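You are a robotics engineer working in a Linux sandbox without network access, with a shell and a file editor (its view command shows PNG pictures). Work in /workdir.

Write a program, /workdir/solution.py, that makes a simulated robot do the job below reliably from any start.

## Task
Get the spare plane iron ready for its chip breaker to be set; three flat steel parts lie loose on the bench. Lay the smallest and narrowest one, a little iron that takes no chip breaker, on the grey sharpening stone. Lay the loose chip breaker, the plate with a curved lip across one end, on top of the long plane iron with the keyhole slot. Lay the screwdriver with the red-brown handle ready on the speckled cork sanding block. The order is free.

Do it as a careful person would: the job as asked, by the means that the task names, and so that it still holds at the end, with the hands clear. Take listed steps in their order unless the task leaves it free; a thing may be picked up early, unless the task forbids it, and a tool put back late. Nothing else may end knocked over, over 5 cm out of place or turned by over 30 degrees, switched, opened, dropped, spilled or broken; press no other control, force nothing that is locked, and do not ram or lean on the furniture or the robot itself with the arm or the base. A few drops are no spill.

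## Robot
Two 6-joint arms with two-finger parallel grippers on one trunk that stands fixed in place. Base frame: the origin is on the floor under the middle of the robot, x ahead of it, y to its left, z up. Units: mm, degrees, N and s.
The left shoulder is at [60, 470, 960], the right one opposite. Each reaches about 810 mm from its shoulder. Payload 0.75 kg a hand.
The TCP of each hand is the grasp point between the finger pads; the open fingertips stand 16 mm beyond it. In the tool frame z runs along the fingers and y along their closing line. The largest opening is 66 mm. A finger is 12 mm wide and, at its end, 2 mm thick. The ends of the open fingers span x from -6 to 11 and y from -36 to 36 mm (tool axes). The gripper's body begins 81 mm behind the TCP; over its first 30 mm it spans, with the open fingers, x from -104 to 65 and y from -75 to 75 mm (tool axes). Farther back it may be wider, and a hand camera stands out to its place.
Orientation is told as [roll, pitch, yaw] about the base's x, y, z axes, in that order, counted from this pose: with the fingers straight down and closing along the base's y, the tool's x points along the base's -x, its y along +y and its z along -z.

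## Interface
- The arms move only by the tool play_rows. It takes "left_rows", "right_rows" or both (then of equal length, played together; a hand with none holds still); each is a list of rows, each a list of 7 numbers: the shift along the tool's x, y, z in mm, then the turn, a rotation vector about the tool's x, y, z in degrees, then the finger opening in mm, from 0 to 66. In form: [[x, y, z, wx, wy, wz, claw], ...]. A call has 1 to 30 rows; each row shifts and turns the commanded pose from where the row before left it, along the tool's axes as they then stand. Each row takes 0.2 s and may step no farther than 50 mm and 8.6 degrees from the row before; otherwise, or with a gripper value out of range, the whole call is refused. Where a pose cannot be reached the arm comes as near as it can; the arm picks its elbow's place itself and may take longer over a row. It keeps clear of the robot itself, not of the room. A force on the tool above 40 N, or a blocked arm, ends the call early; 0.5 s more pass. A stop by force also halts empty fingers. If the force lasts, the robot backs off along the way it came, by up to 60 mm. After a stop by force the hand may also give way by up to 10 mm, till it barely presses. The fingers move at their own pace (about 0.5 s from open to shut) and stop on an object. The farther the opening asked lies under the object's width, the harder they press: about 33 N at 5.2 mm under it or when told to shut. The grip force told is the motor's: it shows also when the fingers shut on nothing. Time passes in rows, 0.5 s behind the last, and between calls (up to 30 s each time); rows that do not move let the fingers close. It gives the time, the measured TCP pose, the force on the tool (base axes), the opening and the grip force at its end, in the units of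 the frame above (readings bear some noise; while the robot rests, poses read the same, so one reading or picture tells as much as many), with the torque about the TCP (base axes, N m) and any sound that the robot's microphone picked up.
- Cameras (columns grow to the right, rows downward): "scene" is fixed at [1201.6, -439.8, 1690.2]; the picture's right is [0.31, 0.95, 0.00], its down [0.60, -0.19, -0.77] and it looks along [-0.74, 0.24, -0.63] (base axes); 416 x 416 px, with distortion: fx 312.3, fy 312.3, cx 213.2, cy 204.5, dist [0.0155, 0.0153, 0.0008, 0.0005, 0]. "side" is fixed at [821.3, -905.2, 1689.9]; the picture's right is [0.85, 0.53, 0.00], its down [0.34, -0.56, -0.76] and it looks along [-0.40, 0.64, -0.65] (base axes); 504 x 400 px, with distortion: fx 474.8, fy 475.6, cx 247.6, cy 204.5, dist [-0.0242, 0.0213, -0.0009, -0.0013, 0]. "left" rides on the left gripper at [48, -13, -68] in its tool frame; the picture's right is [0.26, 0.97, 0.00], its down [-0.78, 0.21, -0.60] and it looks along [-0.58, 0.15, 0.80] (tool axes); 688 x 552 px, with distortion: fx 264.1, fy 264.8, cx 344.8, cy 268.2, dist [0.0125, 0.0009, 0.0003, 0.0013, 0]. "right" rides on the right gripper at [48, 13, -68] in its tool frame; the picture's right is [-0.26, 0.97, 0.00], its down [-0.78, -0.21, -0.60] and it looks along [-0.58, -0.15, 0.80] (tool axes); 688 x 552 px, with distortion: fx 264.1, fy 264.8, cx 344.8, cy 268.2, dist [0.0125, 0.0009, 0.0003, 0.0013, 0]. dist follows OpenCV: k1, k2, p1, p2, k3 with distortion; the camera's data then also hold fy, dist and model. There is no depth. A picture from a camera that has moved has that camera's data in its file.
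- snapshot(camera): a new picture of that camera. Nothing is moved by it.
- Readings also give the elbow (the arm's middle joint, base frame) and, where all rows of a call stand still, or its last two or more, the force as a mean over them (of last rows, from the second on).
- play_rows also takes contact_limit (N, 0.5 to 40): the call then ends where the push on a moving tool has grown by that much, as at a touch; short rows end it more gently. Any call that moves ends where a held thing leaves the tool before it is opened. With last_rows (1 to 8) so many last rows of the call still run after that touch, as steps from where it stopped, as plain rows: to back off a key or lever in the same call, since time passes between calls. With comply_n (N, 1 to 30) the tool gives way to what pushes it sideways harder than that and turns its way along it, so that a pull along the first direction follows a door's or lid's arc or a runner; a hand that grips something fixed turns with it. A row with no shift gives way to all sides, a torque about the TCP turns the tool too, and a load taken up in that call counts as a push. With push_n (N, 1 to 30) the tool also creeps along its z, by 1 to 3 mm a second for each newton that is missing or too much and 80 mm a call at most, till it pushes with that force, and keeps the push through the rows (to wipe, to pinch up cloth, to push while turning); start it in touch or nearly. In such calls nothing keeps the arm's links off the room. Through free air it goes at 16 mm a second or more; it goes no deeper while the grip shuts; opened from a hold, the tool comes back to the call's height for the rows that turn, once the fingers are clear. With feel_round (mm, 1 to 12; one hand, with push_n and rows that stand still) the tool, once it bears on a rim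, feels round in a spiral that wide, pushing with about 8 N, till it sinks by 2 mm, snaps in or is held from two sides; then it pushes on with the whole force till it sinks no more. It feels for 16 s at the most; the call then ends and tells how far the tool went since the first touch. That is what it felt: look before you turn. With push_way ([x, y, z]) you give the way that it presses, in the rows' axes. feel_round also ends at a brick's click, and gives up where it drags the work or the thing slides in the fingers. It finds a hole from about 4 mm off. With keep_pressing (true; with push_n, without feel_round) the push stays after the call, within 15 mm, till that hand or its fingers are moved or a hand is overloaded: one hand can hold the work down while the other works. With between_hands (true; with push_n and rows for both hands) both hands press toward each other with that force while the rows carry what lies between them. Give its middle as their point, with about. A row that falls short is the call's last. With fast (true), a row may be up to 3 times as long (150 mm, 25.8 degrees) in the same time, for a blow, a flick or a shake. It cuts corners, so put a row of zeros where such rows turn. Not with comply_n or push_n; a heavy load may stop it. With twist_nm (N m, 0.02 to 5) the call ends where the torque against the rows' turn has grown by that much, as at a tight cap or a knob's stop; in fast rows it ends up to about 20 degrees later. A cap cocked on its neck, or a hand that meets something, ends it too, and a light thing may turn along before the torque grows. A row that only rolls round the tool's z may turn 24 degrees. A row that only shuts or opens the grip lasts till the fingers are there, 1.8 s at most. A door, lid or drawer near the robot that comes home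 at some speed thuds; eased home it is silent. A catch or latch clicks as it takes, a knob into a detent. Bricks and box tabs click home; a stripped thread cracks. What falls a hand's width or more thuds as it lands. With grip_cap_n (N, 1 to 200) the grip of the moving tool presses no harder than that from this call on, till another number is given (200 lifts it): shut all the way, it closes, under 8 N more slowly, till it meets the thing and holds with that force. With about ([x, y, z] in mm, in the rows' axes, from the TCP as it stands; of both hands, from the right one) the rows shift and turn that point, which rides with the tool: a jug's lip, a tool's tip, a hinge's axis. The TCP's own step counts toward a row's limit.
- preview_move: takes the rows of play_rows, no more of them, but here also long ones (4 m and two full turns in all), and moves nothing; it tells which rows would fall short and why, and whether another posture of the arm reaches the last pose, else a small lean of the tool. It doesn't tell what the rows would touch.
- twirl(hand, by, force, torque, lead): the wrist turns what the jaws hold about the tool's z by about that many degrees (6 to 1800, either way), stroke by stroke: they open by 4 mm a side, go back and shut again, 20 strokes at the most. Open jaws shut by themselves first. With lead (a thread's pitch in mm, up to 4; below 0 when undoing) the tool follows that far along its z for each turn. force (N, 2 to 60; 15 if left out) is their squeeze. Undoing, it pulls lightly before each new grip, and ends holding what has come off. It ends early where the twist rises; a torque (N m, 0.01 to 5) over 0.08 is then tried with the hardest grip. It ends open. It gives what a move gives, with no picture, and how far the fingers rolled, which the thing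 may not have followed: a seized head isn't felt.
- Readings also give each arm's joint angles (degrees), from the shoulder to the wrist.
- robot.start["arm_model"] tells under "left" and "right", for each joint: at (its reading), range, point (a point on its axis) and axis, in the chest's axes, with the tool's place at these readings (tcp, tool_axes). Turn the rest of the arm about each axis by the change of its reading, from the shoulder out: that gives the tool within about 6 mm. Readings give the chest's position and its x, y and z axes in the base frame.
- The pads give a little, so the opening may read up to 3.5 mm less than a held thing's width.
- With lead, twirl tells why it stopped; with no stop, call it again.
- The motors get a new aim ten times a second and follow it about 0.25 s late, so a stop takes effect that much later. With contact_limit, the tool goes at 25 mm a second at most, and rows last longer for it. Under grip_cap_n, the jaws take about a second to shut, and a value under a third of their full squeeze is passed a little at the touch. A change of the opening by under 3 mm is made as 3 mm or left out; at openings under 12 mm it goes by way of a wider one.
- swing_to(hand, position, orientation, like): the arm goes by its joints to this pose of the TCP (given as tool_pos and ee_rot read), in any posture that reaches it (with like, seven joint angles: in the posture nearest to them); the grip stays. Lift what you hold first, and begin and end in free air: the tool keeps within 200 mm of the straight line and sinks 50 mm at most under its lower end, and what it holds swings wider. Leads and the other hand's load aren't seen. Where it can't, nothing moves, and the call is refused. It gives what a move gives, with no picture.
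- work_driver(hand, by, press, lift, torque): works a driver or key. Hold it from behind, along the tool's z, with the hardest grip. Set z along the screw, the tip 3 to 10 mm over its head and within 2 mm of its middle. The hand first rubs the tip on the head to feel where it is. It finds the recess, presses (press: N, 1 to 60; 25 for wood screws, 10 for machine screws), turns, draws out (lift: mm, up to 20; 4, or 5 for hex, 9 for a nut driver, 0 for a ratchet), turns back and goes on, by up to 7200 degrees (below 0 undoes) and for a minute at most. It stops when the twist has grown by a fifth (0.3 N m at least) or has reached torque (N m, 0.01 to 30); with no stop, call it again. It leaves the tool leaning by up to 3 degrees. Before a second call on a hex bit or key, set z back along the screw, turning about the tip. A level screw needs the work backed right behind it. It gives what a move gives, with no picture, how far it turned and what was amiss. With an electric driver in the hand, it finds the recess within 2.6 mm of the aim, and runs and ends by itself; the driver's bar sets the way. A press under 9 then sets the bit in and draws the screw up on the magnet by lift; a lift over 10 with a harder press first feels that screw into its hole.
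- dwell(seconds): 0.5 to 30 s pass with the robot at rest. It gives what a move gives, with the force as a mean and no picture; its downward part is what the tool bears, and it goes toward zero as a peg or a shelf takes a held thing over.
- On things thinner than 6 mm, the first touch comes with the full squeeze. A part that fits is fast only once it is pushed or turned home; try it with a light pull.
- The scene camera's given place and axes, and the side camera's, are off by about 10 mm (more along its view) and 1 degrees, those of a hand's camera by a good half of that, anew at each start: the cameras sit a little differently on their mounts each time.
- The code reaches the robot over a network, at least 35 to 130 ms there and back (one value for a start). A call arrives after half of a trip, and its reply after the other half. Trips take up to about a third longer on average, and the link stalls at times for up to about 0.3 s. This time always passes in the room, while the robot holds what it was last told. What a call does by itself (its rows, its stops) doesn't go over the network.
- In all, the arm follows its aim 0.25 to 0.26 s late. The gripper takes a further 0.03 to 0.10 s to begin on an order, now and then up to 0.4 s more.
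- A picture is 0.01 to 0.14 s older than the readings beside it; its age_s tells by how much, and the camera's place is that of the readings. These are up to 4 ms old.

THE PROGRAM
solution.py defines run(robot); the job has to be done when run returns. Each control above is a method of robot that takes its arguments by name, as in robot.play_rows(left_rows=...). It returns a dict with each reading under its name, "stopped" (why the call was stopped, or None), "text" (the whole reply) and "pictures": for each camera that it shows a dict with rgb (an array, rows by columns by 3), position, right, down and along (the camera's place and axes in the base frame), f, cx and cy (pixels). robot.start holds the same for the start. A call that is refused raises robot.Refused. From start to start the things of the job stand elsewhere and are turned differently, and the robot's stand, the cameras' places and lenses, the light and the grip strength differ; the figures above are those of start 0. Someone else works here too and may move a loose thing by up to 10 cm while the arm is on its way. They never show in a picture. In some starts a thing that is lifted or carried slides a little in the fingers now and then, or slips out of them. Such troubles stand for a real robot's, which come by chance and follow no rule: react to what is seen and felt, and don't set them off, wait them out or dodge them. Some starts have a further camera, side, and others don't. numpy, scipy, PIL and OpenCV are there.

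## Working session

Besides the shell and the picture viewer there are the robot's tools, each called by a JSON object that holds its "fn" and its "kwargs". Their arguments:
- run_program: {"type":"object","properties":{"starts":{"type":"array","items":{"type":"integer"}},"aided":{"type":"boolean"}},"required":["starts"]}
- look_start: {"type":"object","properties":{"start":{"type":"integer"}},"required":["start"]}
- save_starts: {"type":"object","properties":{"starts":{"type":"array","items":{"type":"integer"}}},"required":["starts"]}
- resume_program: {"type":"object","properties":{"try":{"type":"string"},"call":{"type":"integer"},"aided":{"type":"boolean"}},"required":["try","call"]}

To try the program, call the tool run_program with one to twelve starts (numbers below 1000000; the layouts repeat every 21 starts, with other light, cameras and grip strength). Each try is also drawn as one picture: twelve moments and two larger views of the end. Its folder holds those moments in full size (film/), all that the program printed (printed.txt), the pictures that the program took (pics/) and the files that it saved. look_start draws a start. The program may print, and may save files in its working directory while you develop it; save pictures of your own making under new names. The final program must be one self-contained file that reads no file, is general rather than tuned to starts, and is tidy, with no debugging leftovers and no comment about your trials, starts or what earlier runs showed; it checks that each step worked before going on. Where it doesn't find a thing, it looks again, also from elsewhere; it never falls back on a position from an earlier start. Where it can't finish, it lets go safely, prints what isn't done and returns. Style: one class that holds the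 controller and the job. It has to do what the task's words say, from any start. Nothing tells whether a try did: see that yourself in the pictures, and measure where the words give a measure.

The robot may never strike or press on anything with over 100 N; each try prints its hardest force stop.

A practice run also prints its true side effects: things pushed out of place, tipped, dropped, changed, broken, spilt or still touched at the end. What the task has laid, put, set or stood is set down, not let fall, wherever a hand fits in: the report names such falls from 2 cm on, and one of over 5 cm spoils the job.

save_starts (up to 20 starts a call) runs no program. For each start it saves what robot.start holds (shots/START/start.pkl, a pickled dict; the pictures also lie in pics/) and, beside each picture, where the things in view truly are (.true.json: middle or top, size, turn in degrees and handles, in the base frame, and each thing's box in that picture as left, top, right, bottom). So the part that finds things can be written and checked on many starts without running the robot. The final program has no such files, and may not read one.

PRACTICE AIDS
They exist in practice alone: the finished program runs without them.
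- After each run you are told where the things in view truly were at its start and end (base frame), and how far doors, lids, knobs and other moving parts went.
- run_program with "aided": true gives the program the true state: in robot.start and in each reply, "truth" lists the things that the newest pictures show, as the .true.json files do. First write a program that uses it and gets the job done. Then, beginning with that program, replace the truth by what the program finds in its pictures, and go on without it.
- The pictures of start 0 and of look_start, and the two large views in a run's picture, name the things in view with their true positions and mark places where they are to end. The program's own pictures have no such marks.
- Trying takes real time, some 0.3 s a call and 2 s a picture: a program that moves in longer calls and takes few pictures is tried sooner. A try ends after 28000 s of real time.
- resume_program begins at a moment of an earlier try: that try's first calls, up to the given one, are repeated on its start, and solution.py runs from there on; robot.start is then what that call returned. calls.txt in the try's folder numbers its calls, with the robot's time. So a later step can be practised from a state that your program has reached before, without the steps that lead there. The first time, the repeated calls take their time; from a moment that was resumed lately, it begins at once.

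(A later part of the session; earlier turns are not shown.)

{"fn": "run_program", "kwargs": {"starts": [2000,2001,2002,2003,2004,2005,2006,2007,2008,2009,2010]}}

```text
start 2000: the program ran to its end; ended at 191 s after 129 calls; force stops 0; side effects: none; picture: runs/034_start2000/film.png
truly, at the start (base frame, mm): block plane iron middle [434.0, -74.0, 881.0], turned -13.0 degrees; diamond sharpening stone middle [518.0, -266.0, 893.0], turned -83.0 degrees; spare chip breaker middle [440.0, 73.0, 888.0], turned 0.0 degrees; spare iron middle [504.0, -132.0, 881.0], turned -63.0 degrees; chip breaker screwdriver middle [405.0, 277.0, 890.0], turned 51.0 degrees; sanding block middle [626.0, 109.0, 895.0], turned 0.0 degrees; spare chip breaker screw middle [440.0, 92.0, 883.0], turned to 179.9 degrees (shut 0.0, open 180.0); beeswax block middle [560.0, 350.0, 891.0], turned 70.0 degrees
truly, at the end (base frame, mm): block plane iron middle [519.0, -264.0, 907.0], turned -83.0 degrees; diamond sharpening stone middle [518.0, -266.0, 893.0], turned -83.0 degrees; spare chip breaker middle [497.0, -134.0, 891.0], turned -64.0 degrees; spare iron middle [504.0, -132.0, 881.0], turned -63.0 degrees; chip breaker screwdriver middle [639.0, 112.0, 920.0], turned 80.0 degrees; sanding block middle [626.0, 109.0, 895.0], turned 0.0 degrees; smoothing plane lateral lever middle [515.0, -515.0, 985.0], turned to 0.0 degrees (shut -24.0, open 24.0); smoothing plane cam lever middle [512.0, -538.0, 988.0], turned to -0.0 degrees (shut 0.0, open 95.0); smoothing plane iron middle [508.0, -559.0, 950.0], turned -8.0 degrees; smoothing plane depth wheel middle [510.0, -546.0, 914.0], turned to 60.0 degrees (shut -120.0, open 240.0); smoothing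 plane middle [507.0, -566.0, 942.0], turned -8.0 degrees; smoothing plane lever cap middle [505.0, -585.0, 939.0], turned -8.0 degrees; jack plane lateral lever middle [616.0, -492.0, 986.0], turned to 0.0 degrees (shut -24.0, open 24.0); smoothing plane chip breaker middle [505.0, -583.0, 932.0], turned -8.0 degrees; jack plane cam lever middle [613.0, -515.0, 988.0], turned to -0.0 degrees (shut 0.0, open 95.0); beeswax block middle [560.0, 350.0, 891.0], turned 70.0 degrees
truly, parts that move: spare chip breaker screw turns from 0 (shut) to 180 (open) degrees: 179.9 at the start, 179.9 to 180 on the way, 179.9 at the end; smoothing plane lateral lever turns from -24 (shut) to 24 (open) degrees: 0 at the start, 0 to 0 on the way, 0 at the end; smoothing plane cam lever turns from 0 (shut) to 95 (open) degrees: -0 at the start, -0 to -0 on the way, -0 at the end; jack plane lateral lever turns from -24 (shut) to 24 (open) degrees: 0 at the start, 0 to 0 on the way, 0 at the end; jack plane cam lever turns from 0 (shut) to 95 (open) degrees: -0 at the start, -0 to -0 on the way, -0 at the end; smoothing plane depth wheel turns from -120 (shut) to 240 (open) degrees: 60 at the start, 60 to 60 on the way, 60 at the end; jack plane depth wheel turns from -120 (shut) to 240 (open) degrees: 60 at the start, 60 to 60 on the way, 60 at the end; short jack plane cam lever turns from 0 (shut) to 95 (open) degrees: -0 at the start, -0 to -0 on the way, -0 at the end
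transfer failed: stopped in row 16 (right hand): the held thing left the tool
transfer failed: stopped in row 6 (left hand): the held thing left the tool
done

start 2001: the program ran to its end; ended at 170 s after 106 calls; force stops 0; side effects: none; picture: runs/034_start2001/film.png
truly, at the start (base frame, mm): block plane iron middle [481.0, -13.0, 881.0], turned -105.0 degrees; diamond sharpening stone middle [522.0, -223.0, 893.0], turned 84.0 degrees; spare chip breaker middle [440.0, 123.0, 888.0], turned 0.0 degrees; spare iron middle [504.0, -82.0, 881.0], turned -63.0 degrees; chip breaker screwdriver middle [392.0, 306.0, 890.0], turned 108.0 degrees; sanding block middle [553.0, 158.0, 895.0], turned -61.0 degrees; spare chip breaker screw middle [440.0, 142.0, 883.0], turned to 179.9 degrees (shut 0.0, open 180.0); beeswax block middle [560.0, 400.0, 891.0], turned 70.0 degrees
truly, at the end (base frame, mm): block plane iron middle [517.0, -214.0, 907.0], turned -97.0 degrees; diamond sharpening stone middle [522.0, -223.0, 893.0], turned 83.0 degrees; spare chip breaker middle [497.0, -82.0, 891.0], turned -65.0 degrees; spare iron middle [504.0, -77.0, 881.0], turned -64.0 degrees; chip breaker screwdriver middle [561.0, 145.0, 920.0], turned 29.0 degrees; sanding block middle [553.0, 158.0, 895.0], turned -61.0 degrees; smoothing plane lateral lever middle [515.0, -465.0, 985.0], turned to 0.0 degrees (shut -24.0, open 24.0); smoothing plane cam lever middle [512.0, -488.0, 988.0], turned to -0.0 degrees (shut 0.0, open 95.0); smoothing plane iron middle [508.0, -509.0, 950.0], turned -8.0 degrees; smoothing plane lever cap middle [505.0, -535.0, 939.0], turned -8.0 degrees; smoothing plane middle [507.0, -516.0, 942.0], turned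 -8.0 degrees; smoothing plane depth wheel middle [510.0, -496.0, 914.0], turned to 60.0 degrees (shut -120.0, open 240.0); smoothing plane chip breaker middle [505.0, -533.0, 932.0], turned -8.0 degrees; jack plane cam lever middle [613.0, -465.0, 988.0], turned to -0.0 degrees (shut 0.0, open 95.0); beeswax block middle [560.0, 400.0, 891.0], turned 70.0 degrees; jack plane iron middle [609.0, -485.0, 950.0], turned -9.0 degrees
truly, parts that move: spare chip breaker screw turns from 0 (shut) to 180 (open) degrees: 179.9 at the start, 179.9 to 180 on the way, 179.9 at the end; smoothing plane lateral lever turns from -24 (shut) to 24 (open) degrees: 0 at the start, 0 to 0 on the way, 0 at the end; smoothing plane cam lever turns from 0 (shut) to 95 (open) degrees: -0 at the start, -0 to -0 on the way, -0 at the end; jack plane depth wheel turns from -120 (shut) to 240 (open) degrees: 60 at the start, 60 to 60 on the way, 60 at the end; jack plane lateral lever turns from -24 (shut) to 24 (open) degrees: 0 at the start, 0 to 0 on the way, 0 at the end; jack plane cam lever turns from 0 (shut) to 95 (open) degrees: -0 at the start, -0 to -0 on the way, -0 at the end; smoothing plane depth wheel turns from -120 (shut) to 240 (open) degrees: 60 at the start, 60 to 60 on the way, 60 at the end; short jack plane depth wheel turns from -120 (shut) to 240 (open) degrees: 60 at the start, 60 to 60 on the way, 60 at the end
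transfer failed: it has moved
done

start 2002: the program ran to its end; ended at 135 s after 85 calls; force stops 0; side effects: none; picture: runs/034_start2002/film.png
truly, at the start (base frame, mm): block plane iron middle [545.0, -34.0, 881.0], turned -48.0 degrees; diamond sharpening stone middle [540.0, -270.0, 893.0], turned 90.0 degrees; spare chip breaker middle [440.0, 73.0, 888.0], turned 0.0 degrees; spare iron middle [504.0, -132.0, 881.0], turned -63.0 degrees; chip breaker screwdriver middle [457.0, 343.0, 890.0], turned 150.0 degrees; sanding block middle [558.0, 107.0, 895.0], turned -55.0 degrees; spare chip breaker screw middle [440.0, 92.0, 883.0], turned to 179.9 degrees (shut 0.0, open 180.0); beeswax block middle [560.0, 350.0, 891.0], turned 70.0 degrees; smoothing plane lateral lever middle [515.0, -515.0, 985.0], turned to 0.0 degrees (shut -24.0, open 24.0)
truly, at the end (base frame, mm): block plane iron middle [536.0, -262.0, 907.0], turned -91.0 degrees; diamond sharpening stone middle [540.0, -270.0, 893.0], turned 90.0 degrees; spare chip breaker middle [497.0, -136.0, 891.0], turned -63.0 degrees; spare iron middle [504.0, -132.0, 881.0], turned -63.0 degrees; chip breaker screwdriver middle [563.0, 94.0, 920.0], turned 45.0 degrees; sanding block middle [558.0, 107.0, 895.0], turned -54.0 degrees; smoothing plane lateral lever middle [515.0, -515.0, 985.0], turned to 0.0 degrees (shut -24.0, open 24.0); smoothing plane cam lever middle [512.0, -538.0, 988.0], turned to -0.0 degrees (shut 0.0, open 95.0); smoothing plane iron middle [508.0, -559.0, 950.0], turned -8.0 degrees; smoothing plane depth wheel middle [510.0, -546.0, 914.0], turned to 60.0 degrees (shut -120.0, open 240.0); smoothing plane middle [507.0, -566.0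, 942.0], turned -8.0 degrees; smoothing plane lever cap middle [505.0, -585.0, 939.0], turned -8.0 degrees; smoothing plane chip breaker middle [505.0, -583.0, 932.0], turned -8.0 degrees; jack plane lateral lever middle [616.0, -492.0, 986.0], turned to 0.0 degrees (shut -24.0, open 24.0); jack plane cam lever middle [613.0, -515.0, 988.0], turned to -0.0 degrees (shut 0.0, open 95.0); beeswax block middle [560.0, 350.0, 891.0], turned 70.0 degrees
truly, parts that move: spare chip breaker screw turns from 0 (shut) to 180 (open) degrees: 179.9 at the start, 179.9 to 180 on the way, 180 at the end; smoothing plane lateral lever turns from -24 (shut) to 24 (open) degrees: 0 at the start, 0 to 0 on the way, 0 at the end; smoothing plane depth wheel turns from -120 (shut) to 240 (open) degrees: 60 at the start, 60 to 60 on the way, 60 at the end; jack plane lateral lever turns from -24 (shut) to 24 (open) degrees: 0 at the start, 0 to 0 on the way, 0 at the end; jack plane cam lever turns from 0 (shut) to 95 (open) degrees: -0 at the start, -0 to -0 on the way, -0 at the end; jack plane depth wheel turns from -120 (shut) to 240 (open) degrees: 60 at the start, 60 to 60 on the way, 60 at the end; smoothing plane cam lever turns from 0 (shut) to 95 (open) degrees: -0 at the start, -0 to -0 on the way, -0 at the end; short jack plane depth wheel turns from -120 (shut) to 240 (open) degrees: 60 at the start, 60 to 60 on the way, 60 at the end
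done

start 2003: the program ran to its end; ended at 204 s after 149 calls; force stops 0; side effects: none; picture: runs/034_start2003/film.png
truly, at the start (base frame, mm): block plane iron middle [401.0, -7.0, 881.0], turned 112.0 degrees; diamond sharpening stone middle [507.0, -146.0, 893.0], turned 89.0 degrees; spare chip breaker middle [390.0, 173.0, 888.0], turned 0.0 degrees; spare iron middle [454.0, -32.0, 883.0], turned -63.0 degrees; chip breaker screwdriver middle [352.0, 358.0, 890.0], turned 0.0 degrees; sanding block middle [542.0, 239.0, 895.0], turned 46.0 degrees; spare chip breaker screw middle [390.0, 192.0, 883.0], turned to 179.9 degrees (shut 0.0, open 180.0); beeswax block middle [510.0, 450.0, 891.0], turned 70.0 degrees; smoothing plane lateral lever middle [465.0, -415.0, 985.0], turned to 0.0 degrees (shut -24.0, open 24.0); smoothing plane cam lever middle [462.0, -438.0, 988.0], turned to -0.0 degrees (shut 0.0, open 95.0); smoothing plane depth wheel middle [460.0, -446.0, 914.0], turned to 60.0 degrees (shut -120.0, open 240.0); smoothing plane iron middle [458.0, -459.0, 950.0], turned -8.0 degrees; smoothing plane middle [457.0, -466.0, 942.0], turned -8.0 degrees
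truly, at the end (base frame, mm): block plane iron middle [506.0, -141.0, 907.0], turned 89.0 degrees; diamond sharpening stone middle [507.0, -146.0, 893.0], turned 89.0 degrees; spare chip breaker middle [446.0, -38.0, 891.0], turned -63.0 degrees; spare iron middle [454.0, -32.0, 881.0], turned -63.0 degrees; chip breaker screwdriver middle [551.0, 246.0, 920.0], turned 134.0 degrees; sanding block middle [542.0, 239.0, 895.0], turned 46.0 degrees; smoothing plane cam lever middle [462.0, -438.0, 988.0], turned to -0.0 degrees (shut 0.0, open 95.0); smoothing plane lateral lever middle [465.0, -415.0, 985.0], turned to 0.0 degrees (shut -24.0, open 24.0); smoothing plane iron middle [458.0, -459.0, 950.0], turned -8.0 degrees; smoothing plane lever cap middle [455.0, -485.0, 939.0], turned -8.0 degrees; smoothing plane chip breaker middle [455.0, -483.0, 932.0], turned -8.0 degrees; smoothing plane middle [457.0, -466.0, 942.0], turned -8.0 degrees; smoothing plane depth wheel middle [460.0, -446.0, 914.0], turned to 60.0 degrees (shut -120.0, open 240.0); jack plane cam lever middle [563.0, -415.0, 988.0], turned to -0.0 degrees (shut 0.0, open 95.0); jack plane lateral lever middle [566.0, -392.0, 986.0], turned to 0.0 degrees (shut -24.0, open 24.0); jack plane iron middle [559.0, -435.0, 950.0], turned -9.0 degrees
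truly, parts that move: spare chip breaker screw turns from 0 (shut) to 180 (open) degrees: 179.9 at the start, 178.4 to 179.9 on the way, 178.4 at the end; smoothing plane lateral lever turns from -24 (shut) to 24 (open) degrees: 0 at the start, 0 to 0 on the way, 0 at the end; smoothing plane cam lever turns from 0 (shut) to 95 (open) degrees: -0 at the start, -0 to -0 on the way, -0 at the end; smoothing plane depth wheel turns from -120 (shut) to 240 (open) degrees: 60 at the start, 60 to 60 on the way, 60 at the end; jack plane cam lever turns from 0 (shut) to 95 (open) degrees: -0 at the start, -0 to -0 on the way, -0 at the end; jack plane depth wheel turns from -120 (shut) to 240 (open) degrees: 60 at the start, 60 to 60 on the way, 60 at the end; jack plane lateral lever turns from -24 (shut) to 24 (open) degrees: 0 at the start, 0 to 0 on the way, 0 at the end; short jack plane cam lever turns from 0 (shut) to 95 (open) degrees: -0 at the start, -0 to -0 on the way, -0 at the end
transfer failed: stopped in row 8 (left hand): the held thing left the tool
transfer failed: stopped in row 13 (left hand): the held thing left the tool
done

start 2004: the program ran to its end; ended at 224 s after 148 calls; force stops 2, the hardest at 40 N; side effects: none; picture: runs/034_start2004/film.png
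truly, at the start (base frame, mm): block plane iron middle [511.0, 39.0, 881.0], turned -117.0 degrees; diamond sharpening stone middle [609.0, -159.0, 893.0], turned -87.0 degrees; spare chip breaker middle [490.0, 173.0, 888.0], turned 0.0 degrees; spare iron middle [554.0, -32.0, 881.0], turned -63.0 degrees; chip breaker screwdriver middle [487.0, 450.0, 890.0], turned 165.0 degrees; sanding block middle [650.0, 238.0, 895.0], turned 17.0 degrees; smoothing plane lever cap middle [555.0, -485.0, 939.0], turned -8.0 degrees; smoothing plane chip breaker middle [555.0, -483.0, 932.0], turned -8.0 degrees; poplar batten middle [599.0, -586.0, 884.0], turned -7.0 degrees; smoothing plane iron middle [558.0, -459.0, 950.0], turned -8.0 degrees; smoothing plane cam lever middle [562.0, -438.0, 988.0], turned to -0.0 degrees (shut 0.0, open 95.0); smoothing plane middle [557.0, -466.0, 942.0], turned -8.0 degrees; smoothing plane depth wheel middle [560.0, -446.0, 914.0], turned to 60.0 degrees (shut -120.0, open 240.0); smoothing plane lateral lever middle [565.0, -415.0, 985.0], turned to 0.0 degrees (shut -24.0, open 24.0); jack plane lever cap middle [655.0, -461.0, 939.0], turned -9.0 degrees; jack plane chip breaker middle [656.0, -458.0, 933.0], turned -9.0 degrees
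truly, at the end (base frame, mm): block plane iron middle [604.0, -154.0, 907.0], turned 93.0 degrees; diamond sharpening stone middle [609.0, -159.0, 893.0], turned -87.0 degrees; spare chip breaker middle [544.0, -33.0, 891.0], turned -63.0 degrees; spare iron middle [554.0, -32.0, 881.0], turned -63.0 degrees; chip breaker screwdriver middle [662.0, 246.0, 920.0], turned 97.0 degrees; sanding block middle [650.0, 238.0, 895.0], turned 17.0 degrees; smoothing plane cam lever middle [562.0, -438.0, 988.0], turned to -0.0 degrees (shut 0.0, open 95.0); smoothing plane lateral lever middle [565.0, -415.0, 985.0], turned to 0.0 degrees (shut -24.0, open 24.0); smoothing plane iron middle [558.0, -459.0, 950.0], turned -8.0 degrees; smoothing plane lever cap middle [555.0, -485.0, 939.0], turned -8.0 degrees; smoothing plane chip breaker middle [555.0, -483.0, 932.0], turned -8.0 degrees; smoothing plane middle [557.0, -466.0, 942.0], turned -8.0 degrees; smoothing plane depth wheel middle [560.0, -446.0, 914.0], turned to 60.0 degrees (shut -120.0, open 240.0); jack plane cam lever middle [663.0, -415.0, 988.0], turned to -0.0 degrees (shut 0.0, open 95.0); jack plane lateral lever middle [666.0, -392.0, 986.0], turned to 0.0 degrees (shut -24.0, open 24.0); beeswax block middle [610.0, 450.0, 891.0], turned 70.0 degrees
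truly, parts that move: smoothing plane cam lever turns from 0 (shut) to 95 (open) degrees: -0 at the start, -0 to -0 on the way, -0 at the end; smoothing plane depth wheel turns from -120 (shut) to 240 (open) degrees: 60 at the start, 60 to 60 on the way, 60 at the end; smoothing plane lateral lever turns from -24 (shut) to 24 (open) degrees: 0 at the start, 0 to 0 on the way, 0 at the end; jack plane cam lever turns from 0 (shut) to 95 (open) degrees: -0 at the start, -0 to -0 on the way, -0 at the end; jack plane lateral lever turns from -24 (shut) to 24 (open) degrees: 0 at the start, 0 to 0 on the way, 0 at the end; spare chip breaker screw turns from 0 (shut) to 180 (open) degrees: 179.9 at the start, 179.1 to 180 on the way, 179.2 at the end; jack plane depth wheel turns from -120 (shut) to 240 (open) degrees: 60 at the start, 60 to 60 on the way, 60 at the end; short jack plane cam lever turns from 0 (shut) to 95 (open) degrees: -0 at the start, -0 to -0 on the way, -0 at the end
done

start 2005: the program ran to its end; ended at 235 s after 153 calls; force stops 0; side effects: none; picture: runs/034_start2005/film.png
truly, at the start (base frame, mm): block plane iron middle [499.0, -67.0, 881.0], turned -89.0 degrees; diamond sharpening stone middle [509.0, -256.0, 893.0], turned 85.0 degrees; spare chip breaker middle [440.0, 73.0, 888.0], turned 0.0 degrees; spare iron middle [504.0, -132.0, 881.0], turned -63.0 degrees; chip breaker screwdriver middle [361.0, 248.0, 890.0], turned 12.0 degrees; sanding block middle [554.0, 27.0, 895.0], turned -21.0 degrees; spare chip breaker screw middle [440.0, 92.0, 883.0], turned to 179.9 degrees (shut 0.0, open 180.0); beeswax block middle [560.0, 350.0, 891.0], turned 70.0 degrees; smoothing plane lateral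 lever middle [515.0, -515.0, 985.0], turned to 0.0 degrees (shut -24.0, open 24.0); smoothing plane cam lever middle [512.0, -538.0, 988.0], turned to -0.0 degrees (shut 0.0, open 95.0)
truly, at the end (base frame, mm): block plane iron middle [510.0, -252.0, 907.0], turned -96.0 degrees; diamond sharpening stone middle [509.0, -256.0, 893.0], turned 84.0 degrees; spare chip breaker middle [498.0, -136.0, 891.0], turned -63.0 degrees; spare iron middle [504.0, -132.0, 881.0], turned -63.0 degrees; chip breaker screwdriver middle [569.0, 23.0, 920.0], turned 58.0 degrees; sanding block middle [554.0, 27.0, 895.0], turned -21.0 degrees; smoothing plane lateral lever middle [515.0, -515.0, 985.0], turned to 0.0 degrees (shut -24.0, open 24.0); smoothing plane cam lever middle [512.0, -538.0, 988.0], turned to -0.0 degrees (shut 0.0, open 95.0); smoothing plane iron middle [508.0, -559.0, 950.0], turned -8.0 degrees; smoothing plane depth wheel middle [510.0, -546.0, 914.0], turned to 60.0 degrees (shut -120.0, open 240.0); smoothing plane middle [507.0, -566.0, 942.0], turned -8.0 degrees; smoothing plane lever cap middle [505.0, -585.0, 939.0], turned -8.0 degrees; smoothing plane chip breaker middle [505.0, -583.0, 932.0], turned -8.0 degrees; jack plane cam lever middle [613.0, -515.0, 988.0], turned to -0.0 degrees (shut 0.0, open 95.0); beeswax block middle [560.0, 350.0, 891.0], turned 70.0 degrees; jack plane iron middle [609.0, -535.0, 950.0], turned -9.0 degrees
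truly, parts that move: spare chip breaker screw turns from 0 (shut) to 180 (open) degrees: 179.9 at the start, 178.7 to 179.9 on the way, 178.7 at the end; smoothing plane lateral lever turns from -24 (shut) to 24 (open) degrees: 0 at the start, 0 to 0 on the way, 0 at the end; smoothing plane cam lever turns from 0 (shut) to 95 (open) degrees: -0 at the start, -0 to -0 on the way, -0 at the end; jack plane cam lever turns from 0 (shut) to 95 (open) degrees: -0 at the start, -0 to -0 on the way, -0 at the end; jack plane lateral lever turns from -24 (shut) to 24 (open) degrees: 0 at the start, 0 to 0 on the way, 0 at the end; smoothing plane depth wheel turns from -120 (shut) to 240 (open) degrees: 60 at the start, 60 to 60 on the way, 60 at the end; jack plane depth wheel turns from -120 (shut) to 240 (open) degrees: 60 at the start, 60 to 60 on the way, 60 at the end; short jack plane cam lever turns from 0 (shut) to 95 (open) degrees: -0 at the start, -0 to -0 on the way, -0 at the end
transfer failed: stopped in row 6 (right hand): the held thing left the tool
transfer failed: stopped in row 13 (right hand): the held thing left the tool
transfer failed: stopped in row 7 (right hand): the held thing left the tool
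done

start 2006: the program ran to its end; ended at 227 s after 136 calls; force stops 0; side effects: none; picture: runs/034_start2006/film.png
truly, at the start (base frame, mm): block plane iron middle [498.0, 40.0, 881.0], turned -135.0 degrees; diamond sharpening stone middle [590.0, -170.0, 893.0], turned 90.0 degrees; spare chip breaker middle [490.0, 173.0, 888.0], turned 0.0 degrees; spare iron middle [554.0, -32.0, 881.0], turned -63.0 degrees; chip breaker screwdriver middle [508.0, 289.0, 890.0], turned 85.0 degrees; sanding block middle [650.0, 177.0, 895.0], turned -121.0 degrees; spare chip breaker screw middle [490.0, 192.0, 883.0], turned to 179.9 degrees (shut 0.0, open 180.0); beeswax block middle [610.0, 450.0, 891.0], turned 70.0 degrees
truly, at the end (base frame, mm): block plane iron middle [587.0, -163.0, 907.0], turned 88.0 degrees; diamond sharpening stone middle [590.0, -170.0, 893.0], turned 90.0 degrees; spare chip breaker middle [544.0, -35.0, 891.0], turned -62.0 degrees; spare iron middle [554.0, -32.0, 881.0], turned -63.0 degrees; chip breaker screwdriver middle [668.0, 174.0, 920.0], turned 100.0 degrees; sanding block middle [650.0, 177.0, 895.0], turned -121.0 degrees; smoothing plane cam lever middle [562.0, -438.0, 988.0], turned to -0.0 degrees (shut 0.0, open 95.0); smoothing plane iron middle [558.0, -459.0, 950.0], turned -8.0 degrees; smoothing plane lever cap middle [555.0, -485.0, 939.0], turned -8.0 degrees; smoothing plane chip breaker middle [555.0, -483.0, 932.0], turned -8.0 degrees; smoothing plane middle [557.0, -466.0, 942.0], turned -8.0 degrees; smoothing plane depth wheel middle [560.0, -446.0, 914.0], turned to 60.0 degrees (shut -120.0, open 240.0); jack plane cam lever middle [663.0, -415.0, 988.0], turned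 to -0.0 degrees (shut 0.0, open 95.0); beeswax block middle [610.0, 450.0, 891.0], turned 70.0 degrees; jack plane iron middle [659.0, -435.0, 950.0], turned -9.0 degrees; jack plane lever cap middle [655.0, -461.0, 939.0], turned -9.0 degrees
truly, parts that move: spare chip breaker screw turns from 0 (shut) to 180 (open) degrees: 179.9 at the start, 179.9 to 180 on the way, 180 at the end; smoothing plane cam lever turns from 0 (shut) to 95 (open) degrees: -0 at the start, -0 to -0 on the way, -0 at the end; smoothing plane lateral lever turns from -24 (shut) to 24 (open) degrees: 0 at the start, 0 to 0 on the way, 0 at the end; smoothing plane depth wheel turns from -120 (shut) to 240 (open) degrees: 60 at the start, 60 to 60 on the way, 60 at the end; jack plane cam lever turns from 0 (shut) to 95 (open) degrees: -0 at the start, -0 to -0 on the way, -0 at the end; jack plane lateral lever turns from -24 (shut) to 24 (open) degrees: 0 at the start, 0 to 0 on the way, 0 at the end; jack plane depth wheel turns from -120 (shut) to 240 (open) degrees: 60 at the start, 60 to 60 on the way, 60 at the end; short jack plane depth wheel turns from -120 (shut) to 240 (open) degrees: 60 at the start, 60 to 60 on the way, 60 at the end
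done

start 2007: the program ran to its end; ended at 138 s after 94 calls; force stops 0; side effects: none; picture: runs/034_start2007/film.png
truly, at the start (base frame, mm): block plane iron middle [604.0, -53.0, 881.0], turned -63.0 degrees; diamond sharpening stone middle [629.0, -251.0, 893.0], turned 89.0 degrees; spare chip breaker middle [490.0, 73.0, 888.0], turned 0.0 degrees; spare iron middle [554.0, -132.0, 881.0], turned -63.0 degrees; chip breaker screwdriver middle [465.0, 333.0, 890.0], turned 124.0 degrees; sanding block middle [679.0, 155.0, 895.0], turned 7.0 degrees; spare chip breaker screw middle [490.0, 92.0, 883.0], turned to 179.9 degrees (shut 0.0, open 180.0); beeswax block middle [610.0, 350.0, 891.0], turned 70.0 degrees
truly, at the end (base frame, mm): block plane iron middle [628.0, -241.0, 907.0], turned -91.0 degrees; diamond sharpening stone middle [629.0, -251.0, 893.0], turned 89.0 degrees; spare chip breaker middle [550.0, -137.0, 891.0], turned -63.0 degrees; spare iron middle [554.0, -132.0, 881.0], turned -63.0 degrees; chip breaker screwdriver middle [694.0, 137.0, 920.0], turned 67.0 degrees; sanding block middle [679.0, 155.0, 895.0], turned 7.0 degrees; smoothing plane lateral lever middle [565.0, -515.0, 985.0], turned to 0.0 degrees (shut -24.0, open 24.0); smoothing plane cam lever middle [562.0, -538.0, 988.0], turned to -0.0 degrees (shut 0.0, open 95.0); smoothing plane iron middle [558.0, -559.0, 950.0], turned -8.0 degrees; smoothing plane depth wheel middle [560.0, -546.0, 914.0], turned to 60.0 degrees (shut -120.0, open 240.0); smoothing plane middle [557.0, -566.0, 942.0], turned -8.0 degrees; smoothing plane lever cap middle [555.0, -585.0, 939.0], turned -8.0 degrees; smoothing plane chip breaker middle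 [555.0, -583.0, 932.0], turned -8.0 degrees; beeswax block middle [610.0, 350.0, 891.0], turned 70.0 degrees; jack plane cam lever middle [663.0, -515.0, 988.0], turned to -0.0 degrees (shut 0.0, open 95.0); jack plane iron middle [659.0, -535.0, 950.0], turned -9.0 degrees
truly, parts that move: spare chip breaker screw turns from 0 (shut) to 180 (open) degrees: 179.9 at the start, 179.9 to 180 on the way, 180 at the end; smoothing plane depth wheel turns from -120 (shut) to 240 (open) degrees: 60 at the start, 60 to 60 on the way, 60 at the end; jack plane lateral lever turns from -24 (shut) to 24 (open) degrees: 0 at the start, 0 to 0 on the way, 0 at the end; jack plane cam lever turns from 0 (shut) to 95 (open) degrees: -0 at the start, -0 to -0 on the way, -0 at the end; jack plane depth wheel turns from -120 (shut) to 240 (open) degrees: 60 at the start, 60 to 60 on the way, 60 at the end; smoothing plane lateral lever turns from -24 (shut) to 24 (open) degrees: 0 at the start, 0 to 0 on the way, 0 at the end; smoothing plane cam lever turns from 0 (shut) to 95 (open) degrees: -0 at the start, -0 to -0 on the way, -0 at the end; short jack plane depth wheel turns from -120 (shut) to 240 (open) degrees: 60 at the start, 60 to 60 on the way, 60 at the end
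done

start 2008: the program ran to its end; ended at 114 s after 80 calls; force stops 0; side effects: none; picture: runs/034_start2008/film.png
truly, at the start (base frame, mm): block plane iron middle [440.0, -59.0, 881.0], turned 66.0 degrees; diamond sharpening stone middle [540.0, -270.0, 893.0], turned 90.0 degrees; spare chip breaker middle [440.0, 73.0, 888.0], turned 0.0 degrees; spare iron middle [504.0, -132.0, 881.0], turned -63.0 degrees; chip breaker screwdriver middle [560.0, 218.0, 890.0], turned 50.0 degrees; sanding block middle [535.0, 63.0, 895.0], turned 108.0 degrees; spare chip breaker screw middle [440.0, 92.0, 883.0], turned to 179.9 degrees (shut 0.0, open 180.0); beeswax block middle [560.0, 350.0, 891.0], turned 70.0 degrees; smoothing plane lateral lever middle [515.0, -515.0, 985.0], turned to 0.0 degrees (shut -24.0, open 24.0)
truly, at the end (base frame, mm): block plane iron middle [540.0, -263.0, 907.0], turned 90.0 degrees; diamond sharpening stone middle [540.0, -270.0, 893.0], turned 90.0 degrees; spare chip breaker middle [498.0, -133.0, 891.0], turned -63.0 degrees; spare iron middle [505.0, -133.0, 881.0], turned -63.0 degrees; chip breaker screwdriver middle [535.0, 51.0, 920.0], turned 28.0 degrees; sanding block middle [535.0, 63.0, 895.0], turned 108.0 degrees; smoothing plane lateral lever middle [515.0, -515.0, 985.0], turned to 0.0 degrees (shut -24.0, open 24.0); smoothing plane cam lever middle [512.0, -538.0, 988.0], turned to -0.0 degrees (shut 0.0, open 95.0); smoothing plane iron middle [508.0, -559.0, 950.0], turned -8.0 degrees; smoothing plane depth wheel middle [510.0, -546.0, 914.0], turned to 60.0 degrees (shut -120.0, open 240.0); smoothing plane middle [507.0, -566.0, 942.0], turned -8.0 degrees; smoothing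 plane lever cap middle [505.0, -585.0, 939.0], turned -8.0 degrees; smoothing plane chip breaker middle [505.0, -583.0, 932.0], turned -8.0 degrees; jack plane cam lever middle [613.0, -515.0, 988.0], turned to -0.0 degrees (shut 0.0, open 95.0); beeswax block middle [560.0, 350.0, 891.0], turned 70.0 degrees; jack plane iron middle [609.0, -535.0, 950.0], turned -9.0 degrees
truly, parts that move: spare chip breaker screw turns from 0 (shut) to 180 (open) degrees: 179.9 at the start, 179.9 to 180 on the way, 180 at the end; smoothing plane lateral lever turns from -24 (shut) to 24 (open) degrees: 0 at the start, 0 to 0 on the way, 0 at the end; smoothing plane depth wheel turns from -120 (shut) to 240 (open) degrees: 60 at the start, 60 to 60 on the way, 60 at the end; jack plane cam lever turns from 0 (shut) to 95 (open) degrees: -0 at the start, -0 to -0 on the way, -0 at the end; smoothing plane cam lever turns from 0 (shut) to 95 (open) degrees: -0 at the start, -0 to -0 on the way, -0 at the end; short jack plane depth wheel turns from -120 (shut) to 240 (open) degrees: 60 at the start, 60 to 60 on the way, 60 at the end; short jack plane cam lever turns from 0 (shut) to 95 (open) degrees: -0 at the start, -0 to -0 on the way, -0 at the end; jack plane lateral lever turns from -24 (shut) to 24 (open) degrees: 0 at the start, 0 to 0 on the way, 0 at the end
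done

start 2009: the program ran to its end; ended at 198 s after 116 calls; force stops 0; side effects: none; picture: runs/034_start2009/film.png
truly, at the start (base frame, mm): block plane iron middle [487.0, -3.0, 881.0], turned -49.0 degrees; diamond sharpening stone middle [553.0, -232.0, 893.0], turned -91.0 degrees; spare chip breaker middle [440.0, 123.0, 888.0], turned 0.0 degrees; spare iron middle [504.0, -82.0, 881.0], turned -63.0 degrees; chip breaker screwdriver middle [418.0, 284.0, 890.0], turned -45.0 degrees; sanding block middle [609.0, 126.0, 895.0], turned 1.0 degrees; spare chip breaker screw middle [440.0, 142.0, 883.0], turned to 179.9 degrees (shut 0.0, open 180.0); beeswax block middle [560.0, 400.0, 891.0], turned 70.0 degrees; smoothing plane lateral lever middle [515.0, -465.0, 985.0], turned to 0.0 degrees (shut -24.0, open 24.0)
truly, at the end (base frame, mm): block plane iron middle [549.0, -221.0, 907.0], turned -92.0 degrees; diamond sharpening stone middle [553.0, -232.0, 893.0], turned -91.0 degrees; spare chip breaker middle [497.0, -87.0, 891.0], turned -63.0 degrees; spare iron middle [504.0, -82.0, 881.0], turned -63.0 degrees; chip breaker screwdriver middle [623.0, 130.0, 920.0], turned 80.0 degrees; sanding block middle [609.0, 126.0, 895.0], turned 1.0 degrees; smoothing plane lateral lever middle [515.0, -465.0, 985.0], turned to 0.0 degrees (shut -24.0, open 24.0); smoothing plane cam lever middle [512.0, -488.0, 988.0], turned to -0.0 degrees (shut 0.0, open 95.0); smoothing plane iron middle [508.0, -509.0, 950.0], turned -8.0 degrees; smoothing plane lever cap middle [505.0, -535.0, 939.0], turned -8.0 degrees; smoothing plane middle [507.0, -516.0, 942.0], turned -8.0 degrees; smoothing plane depth wheel middle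 [510.0, -496.0, 914.0], turned to 60.0 degrees (shut -120.0, open 240.0); smoothing plane chip breaker middle [505.0, -533.0, 932.0], turned -8.0 degrees; jack plane cam lever middle [613.0, -465.0, 988.0], turned to -0.0 degrees (shut 0.0, open 95.0); beeswax block middle [560.0, 400.0, 891.0], turned 70.0 degrees; jack plane iron middle [609.0, -485.0, 950.0], turned -9.0 degrees
truly, parts that move: spare chip breaker screw turns from 0 (shut) to 180 (open) degrees: 179.9 at the start, 177.5 to 179.9 on the way, 177.5 at the end; smoothing plane lateral lever turns from -24 (shut) to 24 (open) degrees: 0 at the start, 0 to 0 on the way, 0 at the end; smoothing plane cam lever turns from 0 (shut) to 95 (open) degrees: -0 at the start, -0 to -0 on the way, -0 at the end; smoothing plane depth wheel turns from -120 (shut) to 240 (open) degrees: 60 at the start, 60 to 60 on the way, 60 at the end; jack plane cam lever turns from 0 (shut) to 95 (open) degrees: -0 at the start, -0 to -0 on the way, -0 at the end; jack plane depth wheel turns from -120 (shut) to 240 (open) degrees: 60 at the start, 60 to 60 on the way, 60 at the end; jack plane lateral lever turns from -24 (shut) to 24 (open) degrees: 0 at the start, 0 to 0 on the way, 0 at the end; short jack plane cam lever turns from 0 (shut) to 95 (open) degrees: -0 at the start, -0 to -0 on the way, -0 at the end
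done

start 2010: the program ran to its end; ended at 188 s after 119 calls; force stops 0; side effects: none; picture: runs/034_start2010/film.png
truly, at the start (base frame, mm): block plane iron middle [453.0, -7.0, 881.0], turned -118.0 degrees; diamond sharpening stone middle [500.0, -233.0, 893.0], turned 88.0 degrees; spare chip breaker middle [440.0, 123.0, 888.0], turned 0.0 degrees; spare iron middle [504.0, -82.0, 881.0], turned -63.0 degrees; chip breaker screwdriver middle [456.0, 312.0, 890.0], turned -82.0 degrees; sanding block middle [589.0, 49.0, 895.0], turned -10.0 degrees; spare chip breaker screw middle [440.0, 142.0, 883.0], turned to 179.9 degrees (shut 0.0, open 180.0); beeswax block middle [560.0, 400.0, 891.0], turned 70.0 degrees; smoothing plane lateral lever middle [515.0, -465.0, 985.0], turned to 0.0 degrees (shut -24.0, open 24.0)
truly, at the end (base frame, mm): block plane iron middle [500.0, -230.0, 907.0], turned -92.0 degrees; diamond sharpening stone middle [500.0, -233.0, 893.0], turned 88.0 degrees; spare chip breaker middle [499.0, -84.0, 890.0], turned -63.0 degrees; spare iron middle [504.0, -82.0, 881.0], turned -63.0 degrees; chip breaker screwdriver middle [604.0, 53.0, 920.0], turned 69.0 degrees; sanding block middle [589.0, 49.0, 895.0], turned -10.0 degrees; smoothing plane lateral lever middle [515.0, -465.0, 985.0], turned to 0.0 degrees (shut -24.0, open 24.0); smoothing plane cam lever middle [512.0, -488.0, 988.0], turned to -0.0 degrees (shut 0.0, open 95.0); smoothing plane iron middle [508.0, -509.0, 950.0], turned -8.0 degrees; smoothing plane lever cap middle [505.0, -535.0, 939.0], turned -8.0 degrees; smoothing plane middle [507.0, -516.0, 942.0], turned -8.0 degrees; smoothing plane depth wheel middle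 [510.0, -496.0, 914.0], turned to 60.0 degrees (shut -120.0, open 240.0); smoothing plane chip breaker middle [505.0, -533.0, 932.0], turned -8.0 degrees; jack plane cam lever middle [613.0, -465.0, 988.0], turned to -0.0 degrees (shut 0.0, open 95.0); beeswax block middle [560.0, 400.0, 891.0], turned 70.0 degrees; jack plane iron middle [609.0, -485.0, 950.0], turned -9.0 degrees
truly, parts that move: spare chip breaker screw turns from 0 (shut) to 180 (open) degrees: 179.9 at the start, 179.9 to 180 on the way, 180 at the end; smoothing plane lateral lever turns from -24 (shut) to 24 (open) degrees: 0 at the start, 0 to 0 on the way, 0 at the end; smoothing plane cam lever turns from 0 (shut) to 95 (open) degrees: -0 at the start, -0 to -0 on the way, -0 at the end; smoothing plane depth wheel turns from -120 (shut) to 240 (open) degrees: 60 at the start, 60 to 60 on the way, 60 at the end; jack plane cam lever turns from 0 (shut) to 95 (open) degrees: -0 at the start, -0 to -0 on the way, -0 at the end; jack plane lateral lever turns from -24 (shut) to 24 (open) degrees: 0 at the start, 0 to 0 on the way, 0 at the end; short jack plane depth wheel turns from -120 (shut) to 240 (open) degrees: 60 at the start, 60 to 60 on the way, 60 at the end; short jack plane cam lever turns from 0 (shut) to 95 (open) degrees: -0 at the start, -0 to -0 on the way, -0 at the end
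done
```

```bash
cd /workdir && md5sum solution.py final_v2.py && wc -l solution.py && ls && ls -d */ | head -50
```

```text
8c1468bf10d5ac004c56a693335bdd6f  solution.py
8c1468bf10d5ac004c56a693335bdd6f  final_v2.py
1499 solution.py
dev
final_v1.py
final_v2.py
pics
runs
shots
solution.py
src
src_backup_024
src_backup_v1
start0
tmp
dev/
pics/
runs/
shots/
src/
src_backup_024/
src_backup_v1/
start0/
tmp/
```

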